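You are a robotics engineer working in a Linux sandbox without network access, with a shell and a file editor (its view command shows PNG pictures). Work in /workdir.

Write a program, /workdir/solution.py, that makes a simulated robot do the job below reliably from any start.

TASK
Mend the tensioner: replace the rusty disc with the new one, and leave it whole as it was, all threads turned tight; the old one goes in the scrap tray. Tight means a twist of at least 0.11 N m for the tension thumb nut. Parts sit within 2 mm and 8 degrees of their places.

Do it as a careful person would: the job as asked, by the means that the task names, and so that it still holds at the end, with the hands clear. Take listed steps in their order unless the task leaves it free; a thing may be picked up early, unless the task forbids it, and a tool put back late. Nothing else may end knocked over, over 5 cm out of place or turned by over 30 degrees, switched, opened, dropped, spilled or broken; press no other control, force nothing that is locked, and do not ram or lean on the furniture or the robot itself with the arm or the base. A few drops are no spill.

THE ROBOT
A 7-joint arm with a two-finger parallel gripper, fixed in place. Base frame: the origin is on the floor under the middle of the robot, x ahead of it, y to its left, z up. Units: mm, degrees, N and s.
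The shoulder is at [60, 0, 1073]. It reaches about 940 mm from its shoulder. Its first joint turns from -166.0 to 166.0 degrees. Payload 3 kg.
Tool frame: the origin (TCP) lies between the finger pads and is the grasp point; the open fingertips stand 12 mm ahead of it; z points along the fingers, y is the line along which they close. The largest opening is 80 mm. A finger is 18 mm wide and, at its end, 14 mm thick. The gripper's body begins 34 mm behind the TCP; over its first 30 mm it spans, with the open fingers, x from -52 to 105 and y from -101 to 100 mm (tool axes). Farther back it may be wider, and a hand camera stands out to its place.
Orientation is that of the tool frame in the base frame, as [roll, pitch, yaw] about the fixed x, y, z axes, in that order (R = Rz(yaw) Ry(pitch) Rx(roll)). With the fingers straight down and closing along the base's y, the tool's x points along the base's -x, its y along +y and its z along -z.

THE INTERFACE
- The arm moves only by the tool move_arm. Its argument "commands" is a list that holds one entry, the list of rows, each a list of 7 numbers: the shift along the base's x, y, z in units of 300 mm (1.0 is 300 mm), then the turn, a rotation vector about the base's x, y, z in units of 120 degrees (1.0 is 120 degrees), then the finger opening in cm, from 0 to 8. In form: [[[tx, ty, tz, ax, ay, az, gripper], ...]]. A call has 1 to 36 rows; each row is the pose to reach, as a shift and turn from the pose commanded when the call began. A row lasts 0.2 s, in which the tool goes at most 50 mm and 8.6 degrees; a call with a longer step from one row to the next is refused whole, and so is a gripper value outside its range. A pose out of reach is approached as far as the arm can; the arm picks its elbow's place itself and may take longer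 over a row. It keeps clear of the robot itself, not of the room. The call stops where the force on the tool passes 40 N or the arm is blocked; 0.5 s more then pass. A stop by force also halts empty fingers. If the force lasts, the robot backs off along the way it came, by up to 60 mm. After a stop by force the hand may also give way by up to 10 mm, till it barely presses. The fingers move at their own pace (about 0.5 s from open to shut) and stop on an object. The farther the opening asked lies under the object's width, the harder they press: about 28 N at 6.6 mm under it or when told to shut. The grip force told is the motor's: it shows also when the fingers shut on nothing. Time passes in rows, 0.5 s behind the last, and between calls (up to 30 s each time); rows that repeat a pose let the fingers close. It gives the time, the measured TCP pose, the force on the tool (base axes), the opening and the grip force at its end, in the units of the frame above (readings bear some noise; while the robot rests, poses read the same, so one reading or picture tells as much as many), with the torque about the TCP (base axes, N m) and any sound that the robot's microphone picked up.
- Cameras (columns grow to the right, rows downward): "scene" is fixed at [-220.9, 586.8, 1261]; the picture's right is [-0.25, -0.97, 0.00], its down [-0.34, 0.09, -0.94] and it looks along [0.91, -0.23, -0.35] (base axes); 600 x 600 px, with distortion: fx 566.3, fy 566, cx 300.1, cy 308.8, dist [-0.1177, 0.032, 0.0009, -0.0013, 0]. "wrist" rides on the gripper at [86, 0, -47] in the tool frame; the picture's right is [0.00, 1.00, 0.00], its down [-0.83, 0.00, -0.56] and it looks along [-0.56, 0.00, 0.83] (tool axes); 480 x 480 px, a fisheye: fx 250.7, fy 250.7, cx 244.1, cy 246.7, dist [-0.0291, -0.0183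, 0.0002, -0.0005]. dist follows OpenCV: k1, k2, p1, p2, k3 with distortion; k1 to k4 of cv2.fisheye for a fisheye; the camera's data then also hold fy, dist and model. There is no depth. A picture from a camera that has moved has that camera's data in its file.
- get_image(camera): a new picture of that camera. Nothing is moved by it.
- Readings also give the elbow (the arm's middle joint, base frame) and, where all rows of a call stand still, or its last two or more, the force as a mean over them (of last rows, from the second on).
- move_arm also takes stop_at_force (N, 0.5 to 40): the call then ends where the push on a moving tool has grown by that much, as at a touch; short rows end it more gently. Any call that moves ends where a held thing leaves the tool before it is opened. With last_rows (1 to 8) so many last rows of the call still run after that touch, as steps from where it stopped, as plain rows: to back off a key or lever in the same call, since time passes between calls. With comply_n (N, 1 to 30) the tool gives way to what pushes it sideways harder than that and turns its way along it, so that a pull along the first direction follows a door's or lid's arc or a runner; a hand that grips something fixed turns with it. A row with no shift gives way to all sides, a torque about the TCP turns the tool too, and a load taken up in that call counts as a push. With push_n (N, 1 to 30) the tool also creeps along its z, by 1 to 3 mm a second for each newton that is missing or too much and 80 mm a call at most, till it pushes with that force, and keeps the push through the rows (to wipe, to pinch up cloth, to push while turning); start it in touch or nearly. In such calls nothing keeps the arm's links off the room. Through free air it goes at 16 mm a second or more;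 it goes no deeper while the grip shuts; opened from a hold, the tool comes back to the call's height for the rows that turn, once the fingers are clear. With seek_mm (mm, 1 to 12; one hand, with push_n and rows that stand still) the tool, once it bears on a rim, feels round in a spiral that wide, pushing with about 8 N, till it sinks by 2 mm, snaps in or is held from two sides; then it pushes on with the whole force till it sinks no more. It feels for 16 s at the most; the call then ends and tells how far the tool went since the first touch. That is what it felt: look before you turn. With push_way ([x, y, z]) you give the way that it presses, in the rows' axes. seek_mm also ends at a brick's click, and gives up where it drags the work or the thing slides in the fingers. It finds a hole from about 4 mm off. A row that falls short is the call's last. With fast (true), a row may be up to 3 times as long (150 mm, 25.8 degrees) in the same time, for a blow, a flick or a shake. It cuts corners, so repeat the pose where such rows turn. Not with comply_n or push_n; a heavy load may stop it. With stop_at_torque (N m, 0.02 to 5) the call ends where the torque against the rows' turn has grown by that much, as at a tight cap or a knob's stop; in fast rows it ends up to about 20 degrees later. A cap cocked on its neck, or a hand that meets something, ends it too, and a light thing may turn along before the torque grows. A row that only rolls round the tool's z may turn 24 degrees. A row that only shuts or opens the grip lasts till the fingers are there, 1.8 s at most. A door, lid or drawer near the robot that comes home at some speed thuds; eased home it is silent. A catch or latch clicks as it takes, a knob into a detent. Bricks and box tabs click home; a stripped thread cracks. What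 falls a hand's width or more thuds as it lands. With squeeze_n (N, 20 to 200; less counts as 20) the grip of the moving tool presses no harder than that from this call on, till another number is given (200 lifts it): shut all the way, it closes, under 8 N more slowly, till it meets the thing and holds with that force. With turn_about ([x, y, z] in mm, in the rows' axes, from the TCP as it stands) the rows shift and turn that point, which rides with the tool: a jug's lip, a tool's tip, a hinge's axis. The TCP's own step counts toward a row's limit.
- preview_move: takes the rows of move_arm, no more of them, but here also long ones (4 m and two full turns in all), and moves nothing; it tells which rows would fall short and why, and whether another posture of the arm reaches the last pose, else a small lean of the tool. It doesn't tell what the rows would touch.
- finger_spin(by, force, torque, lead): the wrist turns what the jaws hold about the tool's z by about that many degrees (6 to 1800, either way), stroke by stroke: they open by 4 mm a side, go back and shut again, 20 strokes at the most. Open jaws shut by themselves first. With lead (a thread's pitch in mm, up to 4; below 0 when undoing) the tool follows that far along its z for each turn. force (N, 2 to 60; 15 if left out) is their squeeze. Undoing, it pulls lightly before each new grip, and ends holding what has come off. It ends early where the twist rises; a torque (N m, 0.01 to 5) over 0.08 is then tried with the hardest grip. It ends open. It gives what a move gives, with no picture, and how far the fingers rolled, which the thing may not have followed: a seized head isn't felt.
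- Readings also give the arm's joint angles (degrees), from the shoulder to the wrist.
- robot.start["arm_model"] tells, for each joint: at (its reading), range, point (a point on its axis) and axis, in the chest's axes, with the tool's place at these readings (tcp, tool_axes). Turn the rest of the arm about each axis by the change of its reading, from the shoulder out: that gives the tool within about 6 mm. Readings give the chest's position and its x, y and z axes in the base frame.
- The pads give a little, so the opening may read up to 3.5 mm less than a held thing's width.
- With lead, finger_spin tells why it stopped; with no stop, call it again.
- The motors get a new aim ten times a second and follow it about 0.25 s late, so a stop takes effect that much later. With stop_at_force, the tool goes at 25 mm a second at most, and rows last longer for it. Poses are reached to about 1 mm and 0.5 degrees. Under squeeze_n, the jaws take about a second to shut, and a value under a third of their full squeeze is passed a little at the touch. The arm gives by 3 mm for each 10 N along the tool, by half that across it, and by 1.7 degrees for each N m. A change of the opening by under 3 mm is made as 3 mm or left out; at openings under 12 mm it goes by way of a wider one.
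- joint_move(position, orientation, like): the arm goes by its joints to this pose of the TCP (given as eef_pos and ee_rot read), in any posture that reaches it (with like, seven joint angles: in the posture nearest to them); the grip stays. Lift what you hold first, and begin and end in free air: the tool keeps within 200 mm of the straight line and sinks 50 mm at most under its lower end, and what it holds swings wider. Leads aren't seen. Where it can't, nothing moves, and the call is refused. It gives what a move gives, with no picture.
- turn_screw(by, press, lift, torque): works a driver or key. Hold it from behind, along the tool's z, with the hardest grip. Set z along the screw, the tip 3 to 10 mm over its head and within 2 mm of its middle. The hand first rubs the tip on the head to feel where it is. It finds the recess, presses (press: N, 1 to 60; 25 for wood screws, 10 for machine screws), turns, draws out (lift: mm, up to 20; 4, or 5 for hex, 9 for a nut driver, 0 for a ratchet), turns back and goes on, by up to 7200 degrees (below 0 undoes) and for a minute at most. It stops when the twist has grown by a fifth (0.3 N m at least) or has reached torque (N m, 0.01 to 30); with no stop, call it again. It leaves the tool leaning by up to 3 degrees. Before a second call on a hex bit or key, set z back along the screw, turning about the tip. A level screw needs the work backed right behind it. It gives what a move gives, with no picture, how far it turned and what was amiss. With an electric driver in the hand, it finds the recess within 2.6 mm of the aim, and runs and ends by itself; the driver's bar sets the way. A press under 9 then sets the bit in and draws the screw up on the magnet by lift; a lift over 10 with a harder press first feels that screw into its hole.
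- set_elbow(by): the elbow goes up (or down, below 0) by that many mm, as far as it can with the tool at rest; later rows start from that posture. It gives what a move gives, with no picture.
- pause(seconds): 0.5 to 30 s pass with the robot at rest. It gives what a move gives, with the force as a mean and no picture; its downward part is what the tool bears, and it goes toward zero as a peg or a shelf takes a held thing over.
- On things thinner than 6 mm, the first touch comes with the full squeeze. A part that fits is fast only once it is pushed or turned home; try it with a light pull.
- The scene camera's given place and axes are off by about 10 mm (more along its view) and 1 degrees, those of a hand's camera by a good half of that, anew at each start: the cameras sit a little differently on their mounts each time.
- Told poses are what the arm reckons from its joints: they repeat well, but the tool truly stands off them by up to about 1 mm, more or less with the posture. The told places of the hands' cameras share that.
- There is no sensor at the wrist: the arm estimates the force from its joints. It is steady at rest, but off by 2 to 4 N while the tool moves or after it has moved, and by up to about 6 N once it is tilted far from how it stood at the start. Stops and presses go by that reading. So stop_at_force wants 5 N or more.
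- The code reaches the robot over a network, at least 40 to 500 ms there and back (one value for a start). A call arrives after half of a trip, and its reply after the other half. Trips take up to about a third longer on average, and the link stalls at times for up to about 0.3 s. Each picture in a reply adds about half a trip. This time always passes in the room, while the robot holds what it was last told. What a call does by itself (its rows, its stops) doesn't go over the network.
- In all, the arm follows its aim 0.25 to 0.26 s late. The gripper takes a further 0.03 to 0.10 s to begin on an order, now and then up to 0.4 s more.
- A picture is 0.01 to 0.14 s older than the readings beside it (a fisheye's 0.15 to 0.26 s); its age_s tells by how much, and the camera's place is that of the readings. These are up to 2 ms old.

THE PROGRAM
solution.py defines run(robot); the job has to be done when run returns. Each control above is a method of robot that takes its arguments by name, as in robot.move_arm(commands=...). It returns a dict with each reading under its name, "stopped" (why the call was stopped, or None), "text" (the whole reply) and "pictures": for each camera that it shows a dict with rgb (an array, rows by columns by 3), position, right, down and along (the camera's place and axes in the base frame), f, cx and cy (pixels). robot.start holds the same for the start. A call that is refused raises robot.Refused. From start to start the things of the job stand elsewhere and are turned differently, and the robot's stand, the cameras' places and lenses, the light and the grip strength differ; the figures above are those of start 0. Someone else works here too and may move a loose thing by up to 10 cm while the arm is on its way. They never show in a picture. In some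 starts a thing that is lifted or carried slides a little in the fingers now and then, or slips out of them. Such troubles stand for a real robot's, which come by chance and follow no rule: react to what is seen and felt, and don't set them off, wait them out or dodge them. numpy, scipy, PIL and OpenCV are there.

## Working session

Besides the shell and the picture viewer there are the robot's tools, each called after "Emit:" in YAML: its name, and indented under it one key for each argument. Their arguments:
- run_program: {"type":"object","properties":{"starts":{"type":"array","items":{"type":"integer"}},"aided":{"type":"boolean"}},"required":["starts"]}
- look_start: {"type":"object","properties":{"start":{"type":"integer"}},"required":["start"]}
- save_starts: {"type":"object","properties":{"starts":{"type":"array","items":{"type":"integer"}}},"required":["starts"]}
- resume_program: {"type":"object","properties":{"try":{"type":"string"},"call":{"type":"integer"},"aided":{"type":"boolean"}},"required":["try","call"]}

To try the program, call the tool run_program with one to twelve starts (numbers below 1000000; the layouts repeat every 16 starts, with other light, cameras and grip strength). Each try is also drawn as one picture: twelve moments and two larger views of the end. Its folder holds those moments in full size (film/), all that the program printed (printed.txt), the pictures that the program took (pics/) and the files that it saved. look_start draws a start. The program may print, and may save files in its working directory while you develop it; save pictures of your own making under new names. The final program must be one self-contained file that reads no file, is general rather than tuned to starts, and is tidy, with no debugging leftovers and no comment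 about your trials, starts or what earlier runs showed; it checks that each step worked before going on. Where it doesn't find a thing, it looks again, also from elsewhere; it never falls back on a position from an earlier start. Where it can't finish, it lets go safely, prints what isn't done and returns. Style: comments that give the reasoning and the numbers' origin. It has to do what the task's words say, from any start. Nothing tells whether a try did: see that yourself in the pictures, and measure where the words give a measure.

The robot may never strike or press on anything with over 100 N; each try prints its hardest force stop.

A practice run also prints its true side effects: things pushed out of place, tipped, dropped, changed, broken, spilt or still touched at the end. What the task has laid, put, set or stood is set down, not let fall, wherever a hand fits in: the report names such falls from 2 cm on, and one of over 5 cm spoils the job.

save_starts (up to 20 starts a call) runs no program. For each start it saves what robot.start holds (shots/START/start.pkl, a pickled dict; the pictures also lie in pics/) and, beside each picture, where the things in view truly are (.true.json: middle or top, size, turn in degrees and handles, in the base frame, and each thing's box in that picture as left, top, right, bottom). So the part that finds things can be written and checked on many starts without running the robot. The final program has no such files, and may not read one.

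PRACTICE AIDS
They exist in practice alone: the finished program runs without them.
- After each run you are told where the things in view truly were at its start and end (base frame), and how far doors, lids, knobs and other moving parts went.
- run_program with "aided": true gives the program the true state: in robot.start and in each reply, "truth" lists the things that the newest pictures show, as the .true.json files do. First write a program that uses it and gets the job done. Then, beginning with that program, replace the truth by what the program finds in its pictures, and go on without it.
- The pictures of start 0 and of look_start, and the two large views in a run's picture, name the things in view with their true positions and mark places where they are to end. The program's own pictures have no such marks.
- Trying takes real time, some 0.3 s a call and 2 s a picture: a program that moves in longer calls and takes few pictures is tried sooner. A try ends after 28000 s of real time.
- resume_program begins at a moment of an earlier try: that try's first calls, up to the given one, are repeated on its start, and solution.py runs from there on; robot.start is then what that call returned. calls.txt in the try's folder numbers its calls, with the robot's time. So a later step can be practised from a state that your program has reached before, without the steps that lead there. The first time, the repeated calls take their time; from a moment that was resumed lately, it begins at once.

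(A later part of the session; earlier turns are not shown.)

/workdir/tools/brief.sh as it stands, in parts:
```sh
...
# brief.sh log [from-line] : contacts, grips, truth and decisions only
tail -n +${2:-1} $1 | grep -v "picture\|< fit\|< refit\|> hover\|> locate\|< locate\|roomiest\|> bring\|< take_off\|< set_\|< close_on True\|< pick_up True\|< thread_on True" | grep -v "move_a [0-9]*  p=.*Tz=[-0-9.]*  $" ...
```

Emit:
run_program:
  starts: [32,33,34,35,36,37,38,39,40,41,43,44]
  aided: false

```text
start 32: the program ran to its end; ended at 815 s after 327 calls; force stops 0; side effects: none; picture: runs/019_start32/film.png
truly, at the start (base frame, mm): disc middle [426.0, 670.0, 842.0], turned -45.0 degrees; disc middle [541.0, 612.0, 889.0], turned -45.0 degrees; release washer middle [541.0, 612.0, 895.0], turned -45.0 degrees; beehive spring middle [541.0, 612.0, 907.0], turned -45.0 degrees; tension thumb nut middle [541.0, 612.0, 923.0], turned -45.0 degrees; rusty disc middle [541.0, 612.0, 884.0], turned -45.0 degrees; scrap tray top [581.0, 445.0, 824.0], turned -65.0 degrees; scrap tray middle [581.0, 445.0, 832.0], turned -65.0 degrees
truly, at the end (base frame, mm): 
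Done: the new disc is in, the nut is tight and the rusty disc lies in the tray.

start 33: the program ran to its end; ended at 1060 s after 354 calls; force stops 0; side effects: none; picture: runs/019_start33/film.png
truly, at the start (base frame, mm): disc middle [532.0, 564.0, 842.0], turned -45.0 degrees; disc middle [647.0, 506.0, 889.0], turned -45.0 degrees; release washer middle [647.0, 506.0, 895.0], turned -45.0 degrees; beehive spring middle [647.0, 506.0, 907.0], turned -45.0 degrees; tension thumb nut middle [647.0, 506.0, 923.0], turned -45.0 degrees; rusty disc middle [647.0, 506.0, 884.0], turned -45.0 degrees; scrap tray top [716.0, 359.0, 824.0], turned -50.0 degrees
truly, at the end (base frame, mm): disc middle [646.0, 507.0, 884.0], turned 48.0 degrees; disc middle [646.0, 507.0, 889.0], turned 48.0 degrees; release washer middle [646.0, 507.0, 895.0], turned 48.0 degrees; beehive spring middle [646.0, 508.0, 907.0], turned 48.0 degrees; tension thumb nut middle [645.0, 507.0, 923.0], turned 83.0 degrees; rusty disc middle [714.0, 360.0, 826.0], turned -49.0 degrees; scrap tray top [716.0, 359.0, 824.0], turned -50.0 degrees; tensioner block middle [645.0, 507.0, 874.0], turned 47.0 degrees; scrap tray middle [716.0, 359.0, 832.0], turned -50.0 degrees; pegboard middle [513.0, 626.0, 833.0], turned -45.0 degrees; belt pack middle [884.0, 559.0, 875.0], turned -39.0 degrees; belt pack middle [884.0, 559.0, 853.0], turned -42.0 degrees; belt pack middle [884.0, 559.0, 831.0], turned -45.0 degrees; polythene tube middle [460.0, 813.0, 820.0], its own corners [[336.0, 795.0, 820.0], [442.0, 689.0, 820.0], [583.0, 831.0, 820.0], [477.0, 937.0, 820.0]], 100% lying open; belt pack middle [1011.0, 431.0, 831.0], turned -49.0 degrees
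Done: the new disc is in, the nut is tight and the rusty disc lies in the tray.

start 34: the program ran to its end; ended at 921 s after 331 calls; force stops 0; side effects: none; picture: runs/019_start34/film.png
truly, at the start (base frame, mm): disc middle [320.0, 564.0, 842.0], turned -45.0 degrees; disc middle [435.0, 506.0, 889.0], turned -45.0 degrees; release washer middle [435.0, 506.0, 895.0], turned -45.0 degrees; beehive spring middle [435.0, 506.0, 907.0], turned -45.0 degrees; tension thumb nut middle [435.0, 506.0, 923.0], turned -45.0 degrees; rusty disc middle [435.0, 506.0, 884.0], turned -45.0 degrees; scrap tray top [510.0, 372.0, 824.0], turned -54.0 degrees; pegboard middle [301.0, 626.0, 833.0], turned -45.0 degrees; tensioner block middle [435.0, 506.0, 874.0], turned -45.0 degrees; scrap tray middle [510.0, 372.0, 832.0], turned -54.0 degrees; polythene tube middle [247.0, 813.0, 820.0], its own corners [[124.0, 795.0, 820.0], [230.0, 689.0, 820.0], [371.0, 831.0, 820.0], [265.0, 937.0, 820.0]], 100% lying open
truly, at the end (base frame, mm): disc middle [435.0, 505.0, 884.0], turned -45.0 degrees; disc middle [435.0, 505.0, 889.0], turned -45.0 degrees; release washer middle [435.0, 505.0, 895.0], turned -45.0 degrees; beehive spring middle [435.0, 505.0, 907.0], turned -45.0 degrees; tension thumb nut middle [435.0, 506.0, 923.0], turned -68.0 degrees; rusty disc middle [511.0, 373.0, 826.0], turned -45.0 degrees; scrap tray top [510.0, 372.0, 824.0], turned -54.0 degrees; tensioner block middle [435.0, 506.0, 874.0], turned -45.0 degrees; scrap tray middle [510.0, 372.0, 832.0], turned -54.0 degrees; pegboard middle [301.0, 626.0, 833.0], turned -45.0 degrees; belt pack middle [672.0, 559.0, 875.0], turned -39.0 degrees; belt pack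 middle [672.0, 559.0, 853.0], turned -42.0 degrees; belt pack middle [672.0, 559.0, 831.0], turned -45.0 degrees; polythene tube middle [247.0, 813.0, 820.0], its own corners [[124.0, 795.0, 820.0], [230.0, 689.0, 820.0], [371.0, 831.0, 820.0], [265.0, 937.0, 820.0]], 100% lying open; belt pack middle [799.0, 431.0, 831.0], turned -49.0 degrees
Done: the new disc is in, the nut is tight and the rusty disc lies in the tray.

start 35: the program ran to its end; ended at 883 s after 330 calls; force stops 0; side effects: none; picture: runs/019_start35/film.png
truly, at the start (base frame, mm): disc middle [426.0, 528.0, 842.0], turned -45.0 degrees; disc middle [541.0, 470.0, 889.0], turned -45.0 degrees; release washer middle [541.0, 470.0, 895.0], turned -45.0 degrees; beehive spring middle [541.0, 470.0, 907.0], turned -45.0 degrees; tension thumb nut middle [541.0, 470.0, 923.0], turned -45.0 degrees; rusty disc middle [541.0, 470.0, 884.0], turned -45.0 degrees; scrap tray top [689.0, 361.0, 824.0], turned -41.0 degrees; tensioner leaflet middle [837.0, 94.0, 953.0], turned -48.0 degrees
truly, at the end (base frame, mm): 
Done: the new disc is in, the nut is tight and the rusty disc lies in the tray.

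start 36: the program ran to its end; ended at 876 s after 373 calls; force stops 0; side effects: none; picture: runs/019_start36/film.png
truly, at the start (base frame, mm): disc middle [462.0, 564.0, 842.0], turned -45.0 degrees; disc middle [576.0, 506.0, 889.0], turned -45.0 degrees; release washer middle [576.0, 506.0, 895.0], turned -45.0 degrees; beehive spring middle [576.0, 506.0, 907.0], turned -45.0 degrees; tension thumb nut middle [576.0, 506.0, 923.0], turned -45.0 degrees; rusty disc middle [576.0, 506.0, 884.0], turned -45.0 degrees; scrap tray top [685.0, 406.0, 824.0], turned -71.0 degrees
truly, at the end (base frame, mm): disc middle [576.0, 506.0, 884.0], turned -45.0 degrees; disc middle [576.0, 506.0, 889.0], turned -45.0 degrees; release washer middle [576.0, 505.0, 895.0], turned -44.0 degrees; beehive spring middle [577.0, 506.0, 907.0], turned -45.0 degrees; tension thumb nut middle [576.0, 506.0, 923.0], turned -62.0 degrees; rusty disc middle [682.0, 416.0, 826.0], turned -45.0 degrees; scrap tray top [687.0, 407.0, 824.0], turned -71.0 degrees; tensioner block middle [576.0, 506.0, 874.0], turned -45.0 degrees; scrap tray middle [687.0, 407.0, 832.0], turned -71.0 degrees; pegboard middle [442.0, 626.0, 833.0], turned -45.0 degrees; belt pack middle [813.0, 559.0, 875.0], turned -39.0 degrees; belt pack middle [813.0, 559.0, 853.0], turned -42.0 degrees; belt pack middle [813.0, 559.0, 831.0], turned -45.0 degrees; polythene tube middle [389.0, 813.0, 820.0], its own corners [[265.0, 795.0, 820.0], [371.0, 689.0, 820.0], [513.0, 831.0, 820.0], [407.0, 937.0, 820.0]], 100% lying open; belt pack middle [940.0, 431.0, 831.0], turned -49.0 degrees
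Done: the new disc is in, the nut is tight and the rusty disc lies in the tray.

start 37: the program ran to its end; ended at 868 s after 362 calls; force stops 0; side effects: none; picture: runs/019_start37/film.png
truly, at the start (base frame, mm): disc middle [426.0, 599.0, 842.0], turned -45.0 degrees; disc middle [541.0, 541.0, 889.0], turned -45.0 degrees; release washer middle [541.0, 541.0, 895.0], turned -45.0 degrees; beehive spring middle [541.0, 541.0, 907.0], turned -45.0 degrees; tension thumb nut middle [541.0, 541.0, 923.0], turned -45.0 degrees; rusty disc middle [541.0, 541.0, 884.0], turned -45.0 degrees; scrap tray top [605.0, 372.0, 824.0], turned -66.0 degrees
truly, at the end (base frame, mm): disc middle [541.0, 541.0, 884.0], turned -45.0 degrees; disc middle [541.0, 541.0, 889.0], turned -45.0 degrees; release washer middle [541.0, 541.0, 895.0], turned -45.0 degrees; beehive spring middle [541.0, 541.0, 907.0], turned -43.0 degrees; tension thumb nut middle [541.0, 541.0, 923.0], turned -68.0 degrees; rusty disc middle [606.0, 372.0, 826.0], turned -45.0 degrees; scrap tray top [605.0, 372.0, 824.0], turned -66.0 degrees; tensioner block middle [541.0, 541.0, 874.0], turned -45.0 degrees; scrap tray middle [605.0, 372.0, 832.0], turned -66.0 degrees; pegboard middle [407.0, 661.0, 833.0], turned -45.0 degrees; belt pack middle [778.0, 594.0, 875.0], turned -39.0 degrees; belt pack middle [778.0, 594.0, 853.0], turned -42.0 degrees; belt pack middle [778.0, 594.0, 831.0], turned -45.0 degrees; polythene tube middle [354.0, 849.0, 820.0], its own corners [[230.0, 831.0, 820.0], [336.0, 725.0, 820.0], [477.0, 866.0, 820.0], [371.0, 972.0, 820.0]], 100% lying open; belt pack middle [905.0, 467.0, 831.0], turned -49.0 degrees
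The washer slipped out of the fingers.
The thumb nut slipped out of the fingers.
Done: the new disc is in, the nut is tight and the rusty disc lies in the tray.

start 38: the program ran to its end; ended at 1032 s after 366 calls; force stops 0; side effects: none; picture: runs/019_start38/film.png
truly, at the start (base frame, mm): disc middle [320.0, 634.0, 842.0], turned -45.0 degrees; disc middle [435.0, 576.0, 889.0], turned -45.0 degrees; release washer middle [435.0, 576.0, 895.0], turned -45.0 degrees; beehive spring middle [435.0, 576.0, 907.0], turned -45.0 degrees; tension thumb nut middle [435.0, 576.0, 923.0], turned -45.0 degrees; rusty disc middle [435.0, 576.0, 884.0], turned -45.0 degrees; scrap tray top [579.0, 464.0, 824.0], turned -24.0 degrees; pegboard middle [301.0, 696.0, 833.0], turned -45.0 degrees; tensioner block middle [435.0, 576.0, 874.0], turned -45.0 degrees
truly, at the end (base frame, mm): disc middle [434.0, 576.0, 884.0], turned -46.0 degrees; disc middle [434.0, 576.0, 889.0], turned -31.0 degrees; release washer middle [434.0, 577.0, 895.0], turned -45.0 degrees; beehive spring middle [434.0, 576.0, 907.0], turned -45.0 degrees; tension thumb nut middle [435.0, 576.0, 923.0], turned -69.0 degrees; rusty disc middle [574.0, 482.0, 826.0], turned -45.0 degrees; scrap tray top [580.0, 464.0, 824.0], turned -24.0 degrees; tensioner block middle [435.0, 576.0, 874.0], turned -45.0 degrees; pegboard middle [301.0, 696.0, 833.0], turned -45.0 degrees; scrap tray middle [580.0, 464.0, 832.0], turned -24.0 degrees; belt pack middle [672.0, 629.0, 875.0], turned -39.0 degrees; belt pack middle [672.0, 629.0, 853.0], turned -42.0 degrees; belt pack middle [672.0, 629.0, 831.0], turned -45.0 degrees; polythene tube middle [247.0, 884.0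, 820.0], its own corners [[124.0, 866.0, 820.0], [230.0, 760.0, 820.0], [371.0, 902.0, 820.0], [265.0, 1008.0, 820.0]], 100% lying open; belt pack middle [799.0, 502.0, 831.0], turned -49.0 degrees
The good disc slipped out of the fingers.
Done: the new disc is in, the nut is tight and the rusty disc lies in the tray.

start 39: the program ran to its end; ended at 909 s after 470 calls; force stops 0; side effects: none; picture: runs/019_start39/film.png
truly, at the start (base frame, mm): disc middle [391.0, 634.0, 842.0], turned -45.0 degrees; disc middle [506.0, 576.0, 889.0], turned -45.0 degrees; release washer middle [506.0, 576.0, 895.0], turned -45.0 degrees; beehive spring middle [506.0, 576.0, 907.0], turned -45.0 degrees; tension thumb nut middle [506.0, 576.0, 923.0], turned -45.0 degrees; rusty disc middle [506.0, 576.0, 884.0], turned -45.0 degrees; scrap tray top [584.0, 469.0, 824.0], turned -71.0 degrees; tensioner block middle [506.0, 576.0, 874.0], turned -45.0 degrees; pegboard middle [371.0, 696.0, 833.0], turned -45.0 degrees; scrap tray middle [584.0, 469.0, 832.0], turned -71.0 degrees
truly, at the end (base frame, mm): 
The thumb nut slipped out of the fingers.
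The good disc slipped out of the fingers.
Stopped: the good disc can't be found right side up, or won't go where it should.  Not done: fit the good disc; fit the washer; fit the spring; screw the thumb nut on tight.

start 40: the program ran to its end; ended at 812 s after 328 calls; force stops 0; side effects: none; picture: runs/019_start40/film.png
truly, at the start (base frame, mm): disc middle [391.0, 705.0, 842.0], turned -45.0 degrees; disc middle [506.0, 647.0, 889.0], turned -45.0 degrees; release washer middle [506.0, 647.0, 895.0], turned -45.0 degrees; beehive spring middle [506.0, 647.0, 907.0], turned -45.0 degrees; tension thumb nut middle [506.0, 647.0, 923.0], turned -45.0 degrees; rusty disc middle [506.0, 647.0, 884.0], turned -45.0 degrees; scrap tray top [566.0, 525.0, 824.0], turned -47.0 degrees; scrap tray middle [566.0, 525.0, 832.0], turned -47.0 degrees; tensioner leaflet middle [821.0, 295.0, 953.0], turned -47.0 degrees
truly, at the end (base frame, mm): disc middle [505.0, 647.0, 884.0], turned -44.0 degrees; disc middle [506.0, 647.0, 889.0], turned -45.0 degrees; release washer middle [505.0, 647.0, 895.0], turned -44.0 degrees; beehive spring middle [506.0, 647.0, 907.0], turned -45.0 degrees; tension thumb nut middle [506.0, 647.0, 923.0], turned -61.0 degrees; rusty disc middle [566.0, 525.0, 826.0], turned -45.0 degrees; scrap tray top [566.0, 525.0, 824.0], turned -47.0 degrees; tensioner block middle [506.0, 647.0, 874.0], turned -45.0 degrees; scrap tray middle [566.0, 525.0, 832.0], turned -47.0 degrees; pegboard middle [371.0, 767.0, 833.0], turned -45.0 degrees; belt pack middle [742.0, 700.0, 875.0], turned -39.0 degrees; belt pack middle [742.0, 700.0, 853.0], turned -42.0 degrees; belt pack middle [742.0, 700.0, 831.0],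 turned -45.0 degrees; polythene tube middle [318.0, 955.0, 820.0], its own corners [[194.0, 937.0, 820.0], [301.0, 831.0, 820.0], [442.0, 972.0, 820.0], [336.0, 1078.0, 820.0]], 100% lying open; belt pack middle [870.0, 573.0, 831.0], turned -49.0 degrees
Done: the new disc is in, the nut is tight and the rusty disc lies in the tray.

start 41: the program ran to its end; ended at 962 s after 345 calls; force stops 0; side effects: none; picture: runs/019_start41/film.png
truly, at the start (base frame, mm): disc middle [391.0, 493.0, 842.0], turned -45.0 degrees; disc middle [506.0, 435.0, 889.0], turned -45.0 degrees; release washer middle [506.0, 435.0, 895.0], turned -45.0 degrees; beehive spring middle [506.0, 435.0, 907.0], turned -45.0 degrees; tension thumb nut middle [506.0, 435.0, 923.0], turned -45.0 degrees; rusty disc middle [506.0, 435.0, 884.0], turned -45.0 degrees; scrap tray top [528.0, 256.0, 824.0], turned -33.0 degrees; scrap tray middle [528.0, 256.0, 832.0], turned -33.0 degrees
truly, at the end (base frame, mm): disc middle [506.0, 435.0, 884.0], turned -45.0 degrees; disc middle [506.0, 435.0, 889.0], turned 151.0 degrees; release washer middle [505.0, 435.0, 895.0], turned -43.0 degrees; beehive spring middle [506.0, 435.0, 907.0], turned -44.0 degrees; tension thumb nut middle [506.0, 435.0, 923.0], turned -66.0 degrees; rusty disc middle [529.0, 255.0, 826.0], turned -44.0 degrees; scrap tray top [528.0, 256.0, 824.0], turned -33.0 degrees; tensioner block middle [506.0, 435.0, 874.0], turned -45.0 degrees; pegboard middle [371.0, 555.0, 833.0], turned -45.0 degrees; scrap tray middle [528.0, 256.0, 832.0], turned -33.0 degrees; belt pack middle [742.0, 488.0, 875.0], turned -39.0 degrees; belt pack middle [742.0, 488.0, 853.0], turned -42.0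 degrees; belt pack middle [742.0, 488.0, 831.0], turned -45.0 degrees; polythene tube middle [318.0, 742.0, 820.0], its own corners [[194.0, 725.0, 820.0], [301.0, 619.0, 820.0], [442.0, 760.0, 820.0], [336.0, 866.0, 820.0]], 100% lying open; belt pack middle [870.0, 361.0, 831.0], turned -49.0 degrees
The good disc slipped out of the fingers.
Done: the new disc is in, the nut is tight and the rusty disc lies in the tray.

start 43: the program ran to its end; ended at 795 s after 327 calls; force stops 0; side effects: none; picture: runs/019_start43/film.png
truly, at the start (base frame, mm): disc middle [356.0, 670.0, 842.0], turned -45.0 degrees; disc middle [470.0, 612.0, 889.0], turned -45.0 degrees; release washer middle [470.0, 612.0, 895.0], turned -45.0 degrees; beehive spring middle [470.0, 612.0, 907.0], turned -45.0 degrees; tension thumb nut middle [470.0, 612.0, 923.0], turned -45.0 degrees; rusty disc middle [470.0, 612.0, 884.0], turned -45.0 degrees; scrap tray top [555.0, 500.0, 824.0], turned -25.0 degrees
truly, at the end (base frame, mm): disc middle [470.0, 611.0, 884.0], turned -44.0 degrees; disc middle [470.0, 611.0, 889.0], turned -46.0 degrees; release washer middle [470.0, 611.0, 895.0], turned -45.0 degrees; beehive spring middle [470.0, 611.0, 907.0], turned -45.0 degrees; tension thumb nut middle [470.0, 611.0, 923.0], turned -61.0 degrees; rusty disc middle [558.0, 498.0, 826.0], turned -45.0 degrees; scrap tray top [556.0, 500.0, 824.0], turned -25.0 degrees; tensioner block middle [470.0, 611.0, 874.0], turned -45.0 degrees; scrap tray middle [556.0, 500.0, 832.0], turned -25.0 degrees; pegboard middle [336.0, 731.0, 833.0], turned -45.0 degrees; belt pack middle [707.0, 665.0, 875.0], turned -39.0 degrees; belt pack middle [707.0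, 665.0, 853.0], turned -42.0 degrees; belt pack middle [707.0, 665.0, 831.0], turned -45.0 degrees; polythene tube middle [283.0, 919.0, 820.0], its own corners [[159.0, 902.0, 820.0], [265.0, 795.0, 820.0], [407.0, 937.0, 820.0], [301.0, 1043.0, 820.0]], 100% lying open; belt pack middle [834.0, 537.0, 831.0], turned -49.0 degrees
Done: the new disc is in, the nut is tight and the rusty disc lies in the tray.

start 44: the program ran to its end; ended at 921 s after 333 calls; force stops 0; side effects: none; picture: runs/019_start44/film.png
truly, at the start (base frame, mm): disc middle [462.0, 634.0, 842.0], turned -45.0 degrees; disc middle [576.0, 576.0, 889.0], turned -45.0 degrees; release washer middle [576.0, 576.0, 895.0], turned -45.0 degrees; beehive spring middle [576.0, 576.0, 907.0], turned -45.0 degrees; tension thumb nut middle [576.0, 576.0, 923.0], turned -45.0 degrees; rusty disc middle [576.0, 576.0, 884.0], turned -45.0 degrees; scrap tray top [637.0, 429.0, 824.0], turned -35.0 degrees
truly, at the end (base frame, mm): disc middle [575.0, 577.0, 884.0], turned -46.0 degrees; disc middle [575.0, 576.0, 889.0], turned -46.0 degrees; release washer middle [575.0, 577.0, 895.0], turned -46.0 degrees; beehive spring middle [576.0, 577.0, 907.0], turned -46.0 degrees; tension thumb nut middle [575.0, 576.0, 923.0], turned -70.0 degrees; rusty disc middle [639.0, 429.0, 826.0], turned -47.0 degrees; scrap tray top [637.0, 429.0, 824.0], turned -35.0 degrees; tensioner block middle [575.0, 576.0, 874.0], turned -46.0 degrees; scrap tray middle [637.0, 429.0, 832.0], turned -35.0 degrees; pegboard middle [442.0, 697.0, 833.0], turned -45.0 degrees; belt pack middle [813.0, 629.0, 875.0], turned -39.0 degrees; belt pack middle [813.0, 629.0, 853.0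], turned -42.0 degrees; belt pack middle [813.0, 629.0, 831.0], turned -45.0 degrees; polythene tube middle [389.0, 884.0, 820.0], its own corners [[265.0, 866.0, 820.0], [371.0, 760.0, 820.0], [513.0, 902.0, 820.0], [407.0, 1008.0, 820.0]], 100% lying open; belt pack middle [940.0, 502.0, 831.0], turned -49.0 degrees
Done: the new disc is in, the nut is tight and the rusty disc lies in the tray.
```

```bash
cd /workdir
grep -n "finger\|twist\|refit\|> tighten\|> unscrew\|TEXT" runs/019_start33/log.txt | cut -c1-260 | head -70
```

```text
71:  < refit [647.2 506.3 820.6 134.9]
80:  < refit [716.1 359.1 820.6 130. ]
106:  < refit [647.3 506.8 820.6 134.8]
111:> unscrew
112:    #54 t=157.4 finger  {'by': -720, 'lead': np.float64(-1.0), 'force': 20} p=[646.4, 507.0, 932.6] r=[179.5, -0.2, 44.8] w=38.2 F=[-3.1, 2.1, 0.3] Tz=0.18 -720.0 
114:    #56 t=216.7 finger  {'by': -720, 'lead': np.float64(-1.0), 'force': 20} p=[646.4, 506.6, 934.1] r=[179.9, -0.4, 45.5] w=38.2 F=[-1.3, 2.2, -1.8] Tz=0.18 -720.0 
116:    #58 t=275.7 finger  {'by': -720, 'lead': np.float64(-1.0), 'force': 20} p=[646.2, 506.8, 938.3] r=[179.5, -0.5, 44.9] w=38.2 F=[-1.7, 2.6, -0.6] Tz=0.12 -720.0 
118:    #60 t=293.9 finger  {'by': -720, 'lead': np.float64(-1.0), 'force': 20} p=[645.8, 506.5, 942.6] r=[179.6, -0.2, 64.6] w=24.6 F=[-1.9, 0.5, -0.4] Tz=0.19 -200.0 it has come off its thread and is still held
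154:  < refit [646.9 506.7 820.6 135. ]
191:  < refit [647.  506.8 820.6 135. ]
228:  < refit [647.  506.8 820.6 135. ]
263:  < refit [647.1 507.1 820.6 135. ]
269:  < refit [646.6 506.4 820.6 135. ]
271:  < refit [715.9 358.9 820.6 130. ]
281:  < refit [646.9 506.7 820.6 135. ]
310:  < refit [647.1 506.7 820.6 135.2]
312:  < refit [716.5 359.2 820.6 130.1]
355:  < refit [646.9 506.7 820.6 134.8]
397:  < refit [647.3 506.8 820.6 135. ]
402:      TEXT the tool went since the first touch: [-0.6, 0.1, -23.0]
441:  < refit [646.9 506.8 820.6 135. ]
483:  < refit [647.  506.8 820.6 134.9]
525:  < refit [647.  506.9 820.6 135. ]
530:      TEXT the tool went since the first touch: [0.6, 1.1, 0.5]
539:  < refit [646.  506.1 820.6 135.9]
541:  < refit [716.3 359.5 820.6 130.1]
549:  < refit [646.3 506.6 820.6 135.9]
554:> unscrew
555:    #314 t=840.4 finger  {'by': -720, 'lead': np.float64(-1.0), 'force': 20} p=[646.1, 505.5, 940.9] r=[-179.7, -0.2, -55.6] w=24.6 F=[-0.9, 2.2, 0.4] Tz=0.24 -260.0 it has come off its thread and is still held
573:  < refit [645.8 508.3 820.6  48.2]
579:      TEXT the tool went since the first touch: [0.4, -2.7, -5.7]
589:> tighten
590:    #331 t=912.1 finger  {'by': 720, 'lead': np.float64(1.0), 'force': 20, 'torque': 0.2} p=[645.0, 507.9, 932.2] r=[180.0, 0.1, 123.8] w=38.2 F=[-0.4, 1.5, -1.6] Tz=0.26 720.0 
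592:    #333 t=960.5 finger  {'by': 720, 'lead': np.float64(1.0), 'force': 20, 'torque': 0.2} p=[645.0, 508.6, 931.6] r=[179.6, 0.3, 123.5] w=38.2 F=[0.0, 1.7, -0.7] Tz=0.27 720.0 
594:    #335 t=1009.0 finger  {'by': 720, 'lead': np.float64(1.0), 'force': 20, 'torque': 0.2} p=[644.4, 508.0, 930.4] r=[179.6, -0.3, 122.8] w=38.2 F=[-0.6, 0.9, 1.0] Tz=0.08 720.0 
596:    #337 t=1029.9 finger  {'by': 720, 'lead': np.float64(1.0), 'force': 20, 'torque': 0.2} p=[645.1, 507.3, 929.0] r=[-180.0, 0.0, -74.7] w=38.2 F=[0.4, 1.5, 1.5] Tz=0.15 2.0 the twist at the wrist rose to the torque asked for
598:> twist_borne
602:  < twist_borne 0.17
610:  < refit [645.2 508.5 820.6  47. ]
```

```bash
cd /workdir; for s in 37 38 39 41; do echo == $s; grep -n -B7 -A1 "left\|slip" runs/019_start$s/log.txt | grep -v picture | cut -c1-210 | head -24; done
```

```text
== 37
442-> hover_over_post
443-    #248 t=556.6 move_a 15  p=[541.4, 541.0, 959.6] r=[-179.9, 0.0, -135.2] w=22.0 F=[0.4, 0.0, -0.1] Tz=-0.06  
445-  < fit ([541.6 540.5 820.  135. ] [0. 0. 0. 0. 0. 0.] 0.80)
446-  < refit [541.6 540.5 820.  135. ]
447-    #251 t=558.9 move_a 2  p=[541.5, 540.7, 959.8] r=[180.0, 0.0, -135.3] w=22.0 F=[0.4, -0.1, 0.0] Tz=-0.06  
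448-    #252 t=559.8 move_a 2  p=[541.4, 540.8, 947.0] r=[180.0, 0.0, -135.3] w=22.0 F=[0.2, -1.5, 0.3] Tz=-0.02  
449:    #253 t=562.4 move_a 27 {'stop_at_force': 7.0} p=[541.4, 540.7, 929.8] r=[-179.9, -0.1, -135.3] w=15.1 F=[0.3, 0.6, -0.3] Tz=0.06  stopped in row 11: the held thing left the tool; the commanded pose is n
450-> take_off washer None
--
541-    #308 t=642.8 move_a 2  p=[477.8, 475.4, 831.7] r=[180.0, 0.0, -135.2] w=36.4 F=[-0.1, -0.7, 0.8] Tz=0.09  
542-    #309 t=644.6 move_a 3 {'squeeze_n': 60} p=[477.8, 475.4, 831.8] r=[180.0, 0.0, -135.2] w=24.1 F=[-0.2, -0.6, 0.7] Tz=0.09  
543-  < close_on True
544-    #310 t=646.2 move_a 5  p=[477.9, 475.4, 852.7] r=[180.0, 0.0, -135.2] w=24.1 F=[0.5, 0.0, -0.5] Tz=0.03  
545-  < pick_up True
546-> thread_on thumb nut
547-> hover_over_post
548:    #311 t=647.4 move_a 13  p=[477.6, 475.0, 902.8] r=[180.0, 0.1, -135.3] w=17.3 F=[0.0, 0.0, 0.6] Tz=-0.1  stopped in row 3: the held thing left the tool; the commanded pose is now the measured one
549-> pick_up thumb nut
== 38
230-    #125 t=421.2 move_a 21 {'stop_at_force': 7.0} p=[434.6, 576.5, 900.2] r=[179.9, 0.1, -134.8] w=44.4 F=[0.6, -0.7, -0.3] Tz=0.19  
231-    #126 t=423.1 move_a 3 {'squeeze_n': 60} p=[434.7, 576.4, 900.0] r=[179.9, 0.1, -134.8] w=29.7 F=[0.6, -0.8, -0.3] Tz=0.19  
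232-  < close_on True
233-    #127 t=425.7 move_a 8  p=[434.1, 577.0, 960.0] r=[179.9, 0.1, -134.8] w=29.7 F=[1.1, 2.3, 0.3] Tz=-0.08  
234-  < take_off True
235-> set_aside good disc
236-  < free_spot [377.7 448.9 820. ]
237:    #128 t=427.8 move_a 12  p=[394.7, 488.8, 959.7] r=[-179.9, 0.1, -134.8] w=22.8 F=[2.5, 1.3, 0.5] Tz=-0.21  stopped in row 5: the held thing left the tool; the commanded pose is now the measured one
238-      TEXT heard: thud
== 39
119-    #61 t=271.6 move_a 3 {'squeeze_n': 60} p=[505.9, 575.5, 940.5] r=[180.0, 0.0, 85.1] w=24.5 F=[1.2, 0.0, -1.5] Tz=-0.12  
120-    #62 t=272.9 move_a 3  p=[505.4, 575.9, 960.5] r=[180.0, 0.0, 85.1] w=24.5 F=[0.3, -2.0, -2.6] Tz=-0.07  
121-  < take_off True
122-> set_aside thumb nut
123-  < free_spot [442.3 511.9 819.8]
124-    #63 t=276.8 move_a 16  p=[506.1, 576.9, 960.1] r=[-179.8, 0.4, -24.7] w=24.5 F=[-0.9, -1.4, -1.3] Tz=-0.04  
125-    #64 t=280.7 move_a 16  p=[505.8, 576.4, 960.4] r=[179.8, 0.3, -135.0] w=24.5 F=[-1.5, -1.0, -2.0] Tz=-0.11  
126:    #65 t=282.7 move_a 10  p=[442.6, 511.4, 945.5] r=[-179.8, 0.0, -135.0] w=16.3 F=[-0.5, 0.7, 0.0] Tz=0.24  stopped in row 7: the held thing left the tool; the commanded pose is now the measured one
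127-      TEXT heard: thud
--
416-    #231 t=546.0 move_a 2  p=[329.5, 568.5, 832.0] r=[179.9, -0.1, -135.2] w=41.8 F=[-0.8, -1.1, -0.3] Tz=0.14  
417-    #232 t=547.5 move_a 3 {'squeeze_n': 60} p=[329.5, 568.5, 832.1] r=[-179.9, 0.1, -135.2] w=29.6 F=[-0.9, -1.4, -1.3] Tz=0.01  
418-  < close_on True
419-    #233 t=549.1 move_a 5  p=[329.7, 568.7, 852.3] r=[-179.9, 0.1, -135.2] w=29.6 F=[-0.4, -0.3, -1.8] Tz=-0.2  
420-  < pick_up True
421-> thread_on good disc
422-> hover_over_post
423:    #234 t=553.0 move_a 17  p=[506.1, 575.3, 959.2] r=[180.0, -0.1, -135.1] w=22.8 F=[-0.7, -1.1, 0.6] Tz=0.07  stopped in row 17: the held thing left the tool; the commanded pose is now the measured on
424-> take_off good disc None
== 41
230-    #125 t=407.6 move_a 21 {'stop_at_force': 7.0} p=[505.3, 434.5, 899.4] r=[179.9, 0.1, -134.4] w=44.0 F=[0.9, -0.9, 1.5] Tz=0.17  
231-    #126 t=409.2 move_a 3 {'squeeze_n': 60} p=[505.3, 434.4, 899.5] r=[179.9, 0.1, -134.4] w=29.6 F=[0.7, -1.1, 1.6] Tz=0.17  
232-  < close_on True
233-    #127 t=411.7 move_a 8  p=[505.6, 434.3, 959.9] r=[179.9, 0.1, -134.4] w=29.6 F=[0.1, -1.5, 0.2] Tz=0.02  
234-  < take_off True
235-> set_aside good disc
236-  < free_spot [434.9 307.5 819.8]
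237:    #128 t=413.1 move_a 13  p=[478.5, 387.0, 960.2] r=[-179.9, 0.1, -134.3] w=22.6 F=[0.0, 0.0, 1.5] Tz=0.04  stopped in row 4: the held thing left the tool; the commanded pose is now the measured one
238-      TEXT heard: thud
```

```bash
cd /workdir; sed -n '519,612p' runs/019_start33/log.txt | grep -v "picture" | sed -e "s/{'stop_at_force': 7.0}/G/; s/{'squeeze_n': 60}/J/; s/ move_a / /; s/: the force on the tool changed.*//" | cut -c1-190
```

```text
  < pick_up True
> thread_on thumb nut
> hover_over_post
    #294 t=747.9 13  p=[647.2, 506.8, 961.1] r=[179.7, -0.1, -134.9] w=24.6 F=[0.2, -1.8, 0.7] Tz=0.12  
  < fit ([647.  506.9 820.6 135. ] [0. 0. 0. 0. 0. 0.] 0.80)
  < refit [647.  506.9 820.6 135. ]
    #297 t=751.4 2  p=[647.0, 507.2, 960.6] r=[179.7, -0.2, -134.9] w=24.6 F=[0.6, -0.3, -0.7] Tz=0.17  
    #298 t=752.9 2  p=[647.7, 506.7, 947.1] r=[-179.9, 0.1, -134.8] w=24.6 F=[-1.2, 1.4, 0.6] Tz=0.16  
    #299 t=755.9 9 G p=[647.4, 506.8, 939.0] r=[-179.9, 0.1, -134.8] w=24.6 F=[-2.6, 1.5, -1.3] Tz=0.31  stopped in row 9
    #300 t=774.0 3 {'push_n': 5, 'seek_mm': 4} p=[647.1, 508.2, 935.5] r=[179.9, -0.2, -135.6] w=24.6 F=[-9.9, -2.1, 6.1] Tz=0.18  
      TEXT the tool went since the first touch: [0.6, 1.1, 0.5]
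> leave_on_post thumb nut
    #301 t=776.6 3 J p=[646.5, 508.5, 934.9] r=[179.9, 0.0, -135.6] w=39.4 F=[-2.8, 2.0, -3.1] Tz=0.23  
    #302 t=778.0 2  p=[649.1, 506.0, 935.8] r=[179.9, 0.0, -135.6] w=39.4 F=[-1.5, 2.0, -0.2] Tz=0.23  
> survey
    #303 t=780.5 8  p=[623.4, 483.7, 1155.8] r=[-180.0, 0.0, -135.6] w=39.4 F=[-0.8, 0.6, -1.1] Tz=0.07  
    #304 t=782.0 2  p=[605.3, 464.5, 1155.2] r=[-179.9, -0.1, -135.0] w=39.4 F=[-1.5, 1.9, -0.7] Tz=0.26  
  < fit ([646.  506.1 820.6 135.9] [0. 0. 0. 0. 0. 0.] 0.88)
  < refit [646.  506.1 820.6 135.9]
  < fit ([716.3 359.5 820.6 130.1] [0. 0. 0. 0. 0. 0.] 0.97)
  < refit [716.3 359.5 820.6 130.1]
    #307 t=787.6 10  p=[646.7, 506.3, 960.8] r=[-180.0, -0.1, -135.0] w=39.4 F=[-0.6, 2.1, -0.5] Tz=0.15  
  < survey .
> take_off thumb nut None
> hover_over_post
    #308 t=789.0 2  p=[646.6, 506.3, 960.8] r=[-180.0, -0.1, -135.0] w=39.4 F=[-0.6, 2.2, -0.6] Tz=0.16  
  < fit ([646.3 506.6 820.6 135.9] [0. 0. 0. 0. 0. 0.] 0.80)
  < refit [646.3 506.6 820.6 135.9]
    #311 t=792.7 3 J p=[646.6, 506.3, 960.8] r=[-180.0, -0.1, -135.0] w=39.4 F=[-0.5, 2.0, -0.5] Tz=0.16  
    #312 t=795.4 9 G p=[646.2, 506.3, 935.8] r=[-180.0, -0.1, -135.0] w=39.4 F=[-1.1, 2.0, 2.5] Tz=0.25  
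    #313 t=797.2 3 J p=[645.9, 506.7, 936.0] r=[-180.0, -0.1, -135.0] w=24.6 F=[-4.7, 1.7, 2.0] Tz=0.21  
  < close_on True
> unscrew
    #314 t=840.4 finger  {'by': -720, 'lead': np.float64(-1.0), 'force': 20} p=[646.1, 505.5, 940.9] r=[-179.7, -0.2, -55.6] w=24.6 F=[-0.9, 2.2, 0.4] Tz=0.24 -260.0 it has come off its thre
    #315 t=842.0 3 J p=[646.1, 505.5, 940.8] r=[-179.7, -0.2, -55.6] w=24.6 F=[-0.8, 2.1, 0.5] Tz=0.25  
    #316 t=843.6 3  p=[646.2, 505.3, 961.2] r=[179.8, 0.1, -55.6] w=24.6 F=[-3.8, 1.5, -0.3] Tz=0.13  
  < take_off True
> thread_on thumb nut
> hover_over_post
    #317 t=847.0 12  p=[646.3, 506.8, 961.0] r=[180.0, 0.2, -134.7] w=24.6 F=[-1.2, 1.3, -0.7] Tz=0.24  
    #318 t=848.4 2  p=[646.2, 506.9, 961.0] r=[180.0, 0.2, -135.1] w=24.6 F=[-1.6, 2.3, -1.5] Tz=0.24  
  < fit ([652.8 508.5 820.6 137.8] [0. 0. 0. 0. 0. 0.] 0.49)
  < fit ([645.8 508.3 820.6  48.2] [0. 0. 0. 0. 0. 0.] 0.83)
  < fit ([645.9 508.3 820.6  48.2] [0. 0. 0. 0. 0. 0.] 0.83)
  < fit ([645.3 515.2 820.6 138.5] [0. 0. 0. 0. 0. 0.] 0.46)
  < fit ([639.8 501.8 820.6 144.6] [0. 0. 0. 0. 0. 0.] 0.04)
  < fit ([645.8 508.3 820.6  48.2] [0. 0. 0. 0. 0. 0.] 0.83)
  < fit ([645.8 508.2 820.6  48.2] [0. 0. 0. 0. 0. 0.] 0.83)
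  < fit ([645.3 515.2 820.6 138.5] [0. 0. 0. 0. 0. 0.] 0.46)
  < fit ([640.4 500.7 820.6 149.3] [0. 0. 0. 0. 0. 0.] 0.14)
  < refit [645.8 508.3 820.6  48.2]
    #321 t=854.2 12  p=[645.5, 508.9, 960.9] r=[-180.0, -0.2, -55.6] w=24.6 F=[-1.0, 1.1, 0.6] Tz=0.26  
    #322 t=855.5 2  p=[645.6, 508.7, 960.6] r=[179.9, -0.2, -55.8] w=24.6 F=[-1.1, 1.1, 0.4] Tz=0.27  
    #323 t=856.9 2  p=[646.6, 508.2, 948.9] r=[179.9, -0.2, -55.8] w=24.6 F=[-1.3, 0.8, 0.5] Tz=0.19  
    #324 t=859.7 9 G p=[645.9, 508.7, 941.4] r=[179.9, -0.2, -55.8] w=24.6 F=[-1.6, 2.9, -0.7] Tz=0.1  stopped in row 9
    #325 t=864.1 3 {'push_n': 5, 'seek_mm': 4} p=[646.4, 505.8, 935.8] r=[180.0, -0.2, -55.8] w=24.6 F=[0.5, 0.8, -0.1] Tz=0.13  stopped in row 3: it sank and bears again, or is held from tw
      TEXT the tool went since the first touch: [0.4, -2.7, -5.7]
> leave_on_post thumb nut
    #326 t=865.9 3 J p=[646.4, 505.8, 935.8] r=[180.0, -0.2, -55.8] w=39.4 F=[0.2, 0.4, -0.1] Tz=0.15  
    #327 t=867.2 2  p=[646.1, 508.4, 940.4] r=[180.0, -0.2, -55.8] w=39.4 F=[-0.5, -0.2, -0.2] Tz=0.02  
    #328 t=868.6 2 G p=[645.8, 508.4, 936.0] r=[180.0, -0.2, -55.8] w=39.4 F=[-0.7, 2.0, -0.5] Tz=0.18  
    #329 t=870.4 3 J p=[645.0, 508.3, 935.6] r=[-179.9, 0.2, -55.8] w=24.6 F=[-3.3, -0.9, -2.1] Tz=0.12  
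  < close_on True
    #330 t=872.9 3 J p=[644.9, 508.2, 935.6] r=[-179.6, 0.3, -55.9] w=39.4 F=[1.6, 0.9, -2.9] Tz=0.12  
  < leave_on_post True
  < thread_on True
> tighten
    #331 t=912.1 finger  {'by': 720, 'lead': np.float64(1.0), 'force': 20, 'torque': 0.2} p=[645.0, 507.9, 932.2] r=[180.0, 0.1, 123.8] w=38.2 F=[-0.4, 1.5, -1.6] Tz=0.26 720.0 
    #332 t=913.5 2  p=[645.1, 508.0, 934.3] r=[180.0, 0.1, 123.8] w=38.2 F=[-2.2, 1.0, -0.3] Tz=0.17  
    #333 t=960.5 finger  {'by': 720, 'lead': np.float64(1.0), 'force': 20, 'torque': 0.2} p=[645.0, 508.6, 931.6] r=[179.6, 0.3, 123.5] w=38.2 F=[0.0, 1.7, -0.7] Tz=0.27 720.0 
    #334 t=961.9 2  p=[645.4, 508.7, 931.7] r=[-179.9, 0.0, 123.5] w=38.2 F=[-0.2, 0.9, 0.8] Tz=0.28  
    #335 t=1009.0 finger  {'by': 720, 'lead': np.float64(1.0), 'force': 20, 'torque': 0.2} p=[644.4, 508.0, 930.4] r=[179.6, -0.3, 122.8] w=38.2 F=[-0.6, 0.9, 1.0] Tz=0.08 720.0 
    #336 t=1010.4 2  p=[645.8, 508.0, 929.1] r=[179.9, 0.1, 122.8] w=38.2 F=[0.1, 1.2, -0.3] Tz=0.1  
    #337 t=1029.9 finger  {'by': 720, 'lead': np.float64(1.0), 'force': 20, 'torque': 0.2} p=[645.1, 507.3, 929.0] r=[-180.0, 0.0, -74.7] w=38.2 F=[0.4, 1.5, 1.5] Tz=0.15 2.0 the twist at th
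    #338 t=1031.2 2  p=[645.0, 508.2, 930.2] r=[-180.0, 0.0, -74.7] w=38.2 F=[0.5, 2.2, 0.6] Tz=0.15  
> twist_borne
    #339 t=1032.9 3 J p=[644.7, 508.0, 930.4] r=[-179.9, 0.1, -74.7] w=24.6 F=[-4.3, 0.6, 0.9] Tz=0.14  
    #340 t=1034.1 1  p=[644.7, 508.2, 930.3] r=[-180.0, 0.1, -77.8] w=24.6 F=[-4.2, 0.8, 1.1] Tz=0.24  
    #341 t=1036.7 3 J p=[644.7, 508.3, 930.4] r=[-180.0, 0.1, -78.0] w=36.7 F=[-1.4, 2.0, 0.6] Tz=0.07  
  < twist_borne 0.17
  < tighten True
    #342 t=1038.1 2  p=[645.4, 508.0, 961.1] r=[-180.0, 0.1, -78.0] w=36.7 F=[-1.5, 1.7, 0.2] Tz=0.11  
> hover_over_post
    #343 t=1040.9 9  p=[646.2, 508.7, 960.0] r=[179.9, 0.1, -135.0] w=36.7 F=[-2.7, 1.0, -1.9] Tz=0.24  
    #344 t=1042.3 2  p=[646.2, 508.5, 960.0] r=[179.9, 0.1, -135.1] w=36.7 F=[-2.9, 0.9, -2.1] Tz=0.26  
  < fit ([645.2 508.5 820.6  47. ] [0. 0. 0. 0. 0. 0.] 0.81)
  < refit [645.2 508.5 820.6  47. ]
> touch_nut
    #347 t=1046.2 3 J p=[646.2, 508.5, 960.0] r=[179.9, 0.1, -135.1] w=0.0 F=[-2.8, 0.7, -1.9] Tz=0.25  
```

```bash
cd /workdir; sed -n '423,475p' runs/019_start39/log.txt | sed -e "s/{'stop_at_force': 7.0}/G/; s/{'squeeze_n': 60}/J/; s/ move_a / /; s/: the force on the tool changed.*//" | cut -c1-150
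```

```text
    #234 t=553.0 17  p=[506.1, 575.3, 959.2] r=[180.0, -0.1, -135.1] w=22.8 F=[-0.7, -1.1, 0.6] Tz=0.07  stopped in row 17: the held thing left the to
> take_off good disc None
> hover_over_post
    #235 t=554.0 2  p=[506.3, 576.1, 960.1] r=[180.0, 0.0, -135.1] w=22.8 F=[-0.4, -0.8, -0.7] Tz=-0.02  
    #237 picture 43
  < fit ([506.4 576.  819.8 134.9] [0. 0. 0. 0. 0. 0.] 0.84)
  < refit [506.4 576.  819.8 134.9]
    #238 t=556.9 3 J p=[506.3, 576.0, 960.1] r=[180.0, 0.0, -135.1] w=44.9 F=[-0.4, -1.0, -0.7] Tz=-0.01  
    #239 t=561.8 21 G p=[506.2, 576.3, 899.3] r=[180.0, 0.0, -135.1] w=44.9 F=[0.5, -1.0, -0.7] Tz=0.05  
    #240 t=563.5 3 J p=[506.2, 576.3, 899.3] r=[180.0, 0.0, -135.1] w=22.8 F=[0.3, -0.8, -0.4] Tz=0.05  
    #241 t=564.9 3 J p=[506.2, 576.3, 899.4] r=[180.0, 0.0, -135.1] w=41.8 F=[0.3, -0.7, -0.6] Tz=0.06  
  < close_on False
    #242 t=566.0 2  p=[505.9, 575.8, 909.1] r=[180.0, 0.0, -135.1] w=41.8 F=[-0.2, -0.3, -1.4] Tz=-0.13  
    #243 t=567.5 4 G p=[506.2, 576.0, 900.2] r=[180.0, 0.0, -135.1] w=41.8 F=[-1.5, 0.7, 1.1] Tz=0.16  
    #244 t=568.9 3 J p=[506.2, 576.0, 900.2] r=[180.0, 0.0, -135.1] w=22.8 F=[-1.2, 0.7, 1.2] Tz=0.17  
    #245 t=570.4 3 J p=[506.2, 576.0, 900.2] r=[180.0, 0.0, -135.1] w=41.8 F=[-1.1, 0.6, 1.3] Tz=0.16  
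  < close_on False
    #246 t=571.5 2  p=[506.3, 575.9, 910.1] r=[180.0, 0.0, -135.1] w=41.8 F=[-0.6, -0.2, -2.3] Tz=0.03  
  < take_off False
> pick_up good disc
    #247 t=572.3 1  p=[506.3, 575.9, 910.2] r=[180.0, 0.0, -135.1] w=41.8 F=[-0.8, -0.1, -2.2] Tz=0.03  
    #248 t=573.6 3 J p=[506.3, 575.9, 910.2] r=[180.0, 0.0, -135.1] w=41.8 F=[-0.8, -0.2, -2.4] Tz=0.03  
> locate good disc
    #249 t=575.8 8  p=[506.5, 575.5, 1155.3] r=[-180.0, 0.1, -135.1] w=41.8 F=[0.0, -1.5, -1.0] Tz=-0.02  
    #250 t=577.1 3  p=[464.1, 533.3, 1155.6] r=[-180.0, 0.1, -135.2] w=41.8 F=[0.1, -0.7, -1.9] Tz=-0.17  
    #252 picture 44
  < fit ([314.1 577.1 827.8  44.9] [0. 0. 0. 0. 0. 0.] 0.96)
    #253 t=581.5 10  p=[506.3, 575.7, 959.1] r=[180.0, 0.0, -135.1] w=41.8 F=[-1.2, 0.4, -1.3] Tz=-0.03  
> inspect good disc [314.1 577.1 827.8]
    #254 t=583.6 7  p=[314.0, 577.0, 960.1] r=[-179.9, 0.1, -135.1] w=41.8 F=[-0.8, -0.8, -1.2] Tz=-0.11  
    #256 picture 45
  < fit ([308.2 577.  827.8   0. ] [0. 0. 0. 0. 0. 0.] 0.46)
  < fit ([311.9 581.1 812.9   0. ] [0. 0. 0. 0. 0. 0.] 1.00)
    #257 t=586.3 3  p=[312.3, 581.3, 902.7] r=[180.0, 0.0, -135.1] w=41.8 F=[-1.6, 0.4, -1.3] Tz=0.05  
    #259 picture 46
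  < fit ([311.9 580.7 814.    0. ] [0. 0. 0. 0. 0. 0.] 1.00)
  < fit ([312.1 580.7 814.    0. ] [0. 0. 0. 0. 0. 0.] 1.00)
    #260 t=590.7 10  p=[506.8, 575.6, 959.5] r=[180.0, 0.0, -135.1] w=41.8 F=[-0.6, 0.4, -0.4] Tz=0.01  
  < fit ([705.1 542.5 827.8 134.9] [0. 0. 0. 0. 0. 0.] 0.40)
  < fit ([749.1 534.2 827.8 134.9] [0. 0. 0. 0. 0. 0.] 0.25)
  < fit ([615.8 174.6 827.8  44.9] [0. 0. 0. 0. 0. 0.] 0.42)
  < fit ([977.7 420.1 827.8  44.9] [0. 0. 0. 0. 0. 0.] 0.25)
    #261 t=592.9 7  p=[506.5, 575.6, 1155.5] r=[180.0, 0.1, -135.1] w=41.8 F=[-0.8, -1.6, -1.7] Tz=-0.02  
    #262 t=594.7 6  p=[358.3, 640.0, 1154.8] r=[-179.9, 0.1, -135.1] w=41.8 F=[0.0, -2.0, -1.4] Tz=-0.08  
    #264 picture 47
  < fit ([310.4 580.5 827.8  44.9] [0. 0. 0. 0. 0. 0.] 0.97)
    #265 t=599.7 13  p=[507.1, 576.2, 959.5] r=[180.0, 0.0, -135.1] w=41.8 F=[-0.5, -1.1, -0.7] Tz=-0.01  
> inspect good disc [310.4 580.5 827.8]
    #266 t=601.9 7  p=[310.3, 580.4, 959.4] r=[-179.9, 0.1, -135.1] w=41.8 F=[-0.3, 0.5, -0.9] Tz=0.05  
    #268 picture 48
  < fit ([308.2 577.  827.8   0. ] [0. 0. 0. 0. 0. 0.] 0.40)
  < fit ([312.3 580.9 812.9   0. ] [0. 0. 0. 0. 0. 0.] 1.00)
    #269 t=604.6 3  p=[312.4, 581.1, 902.7] r=[180.0, 0.0, -135.1] w=41.8 F=[-0.5, -1.1, -1.4] Tz=-0.06  
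```

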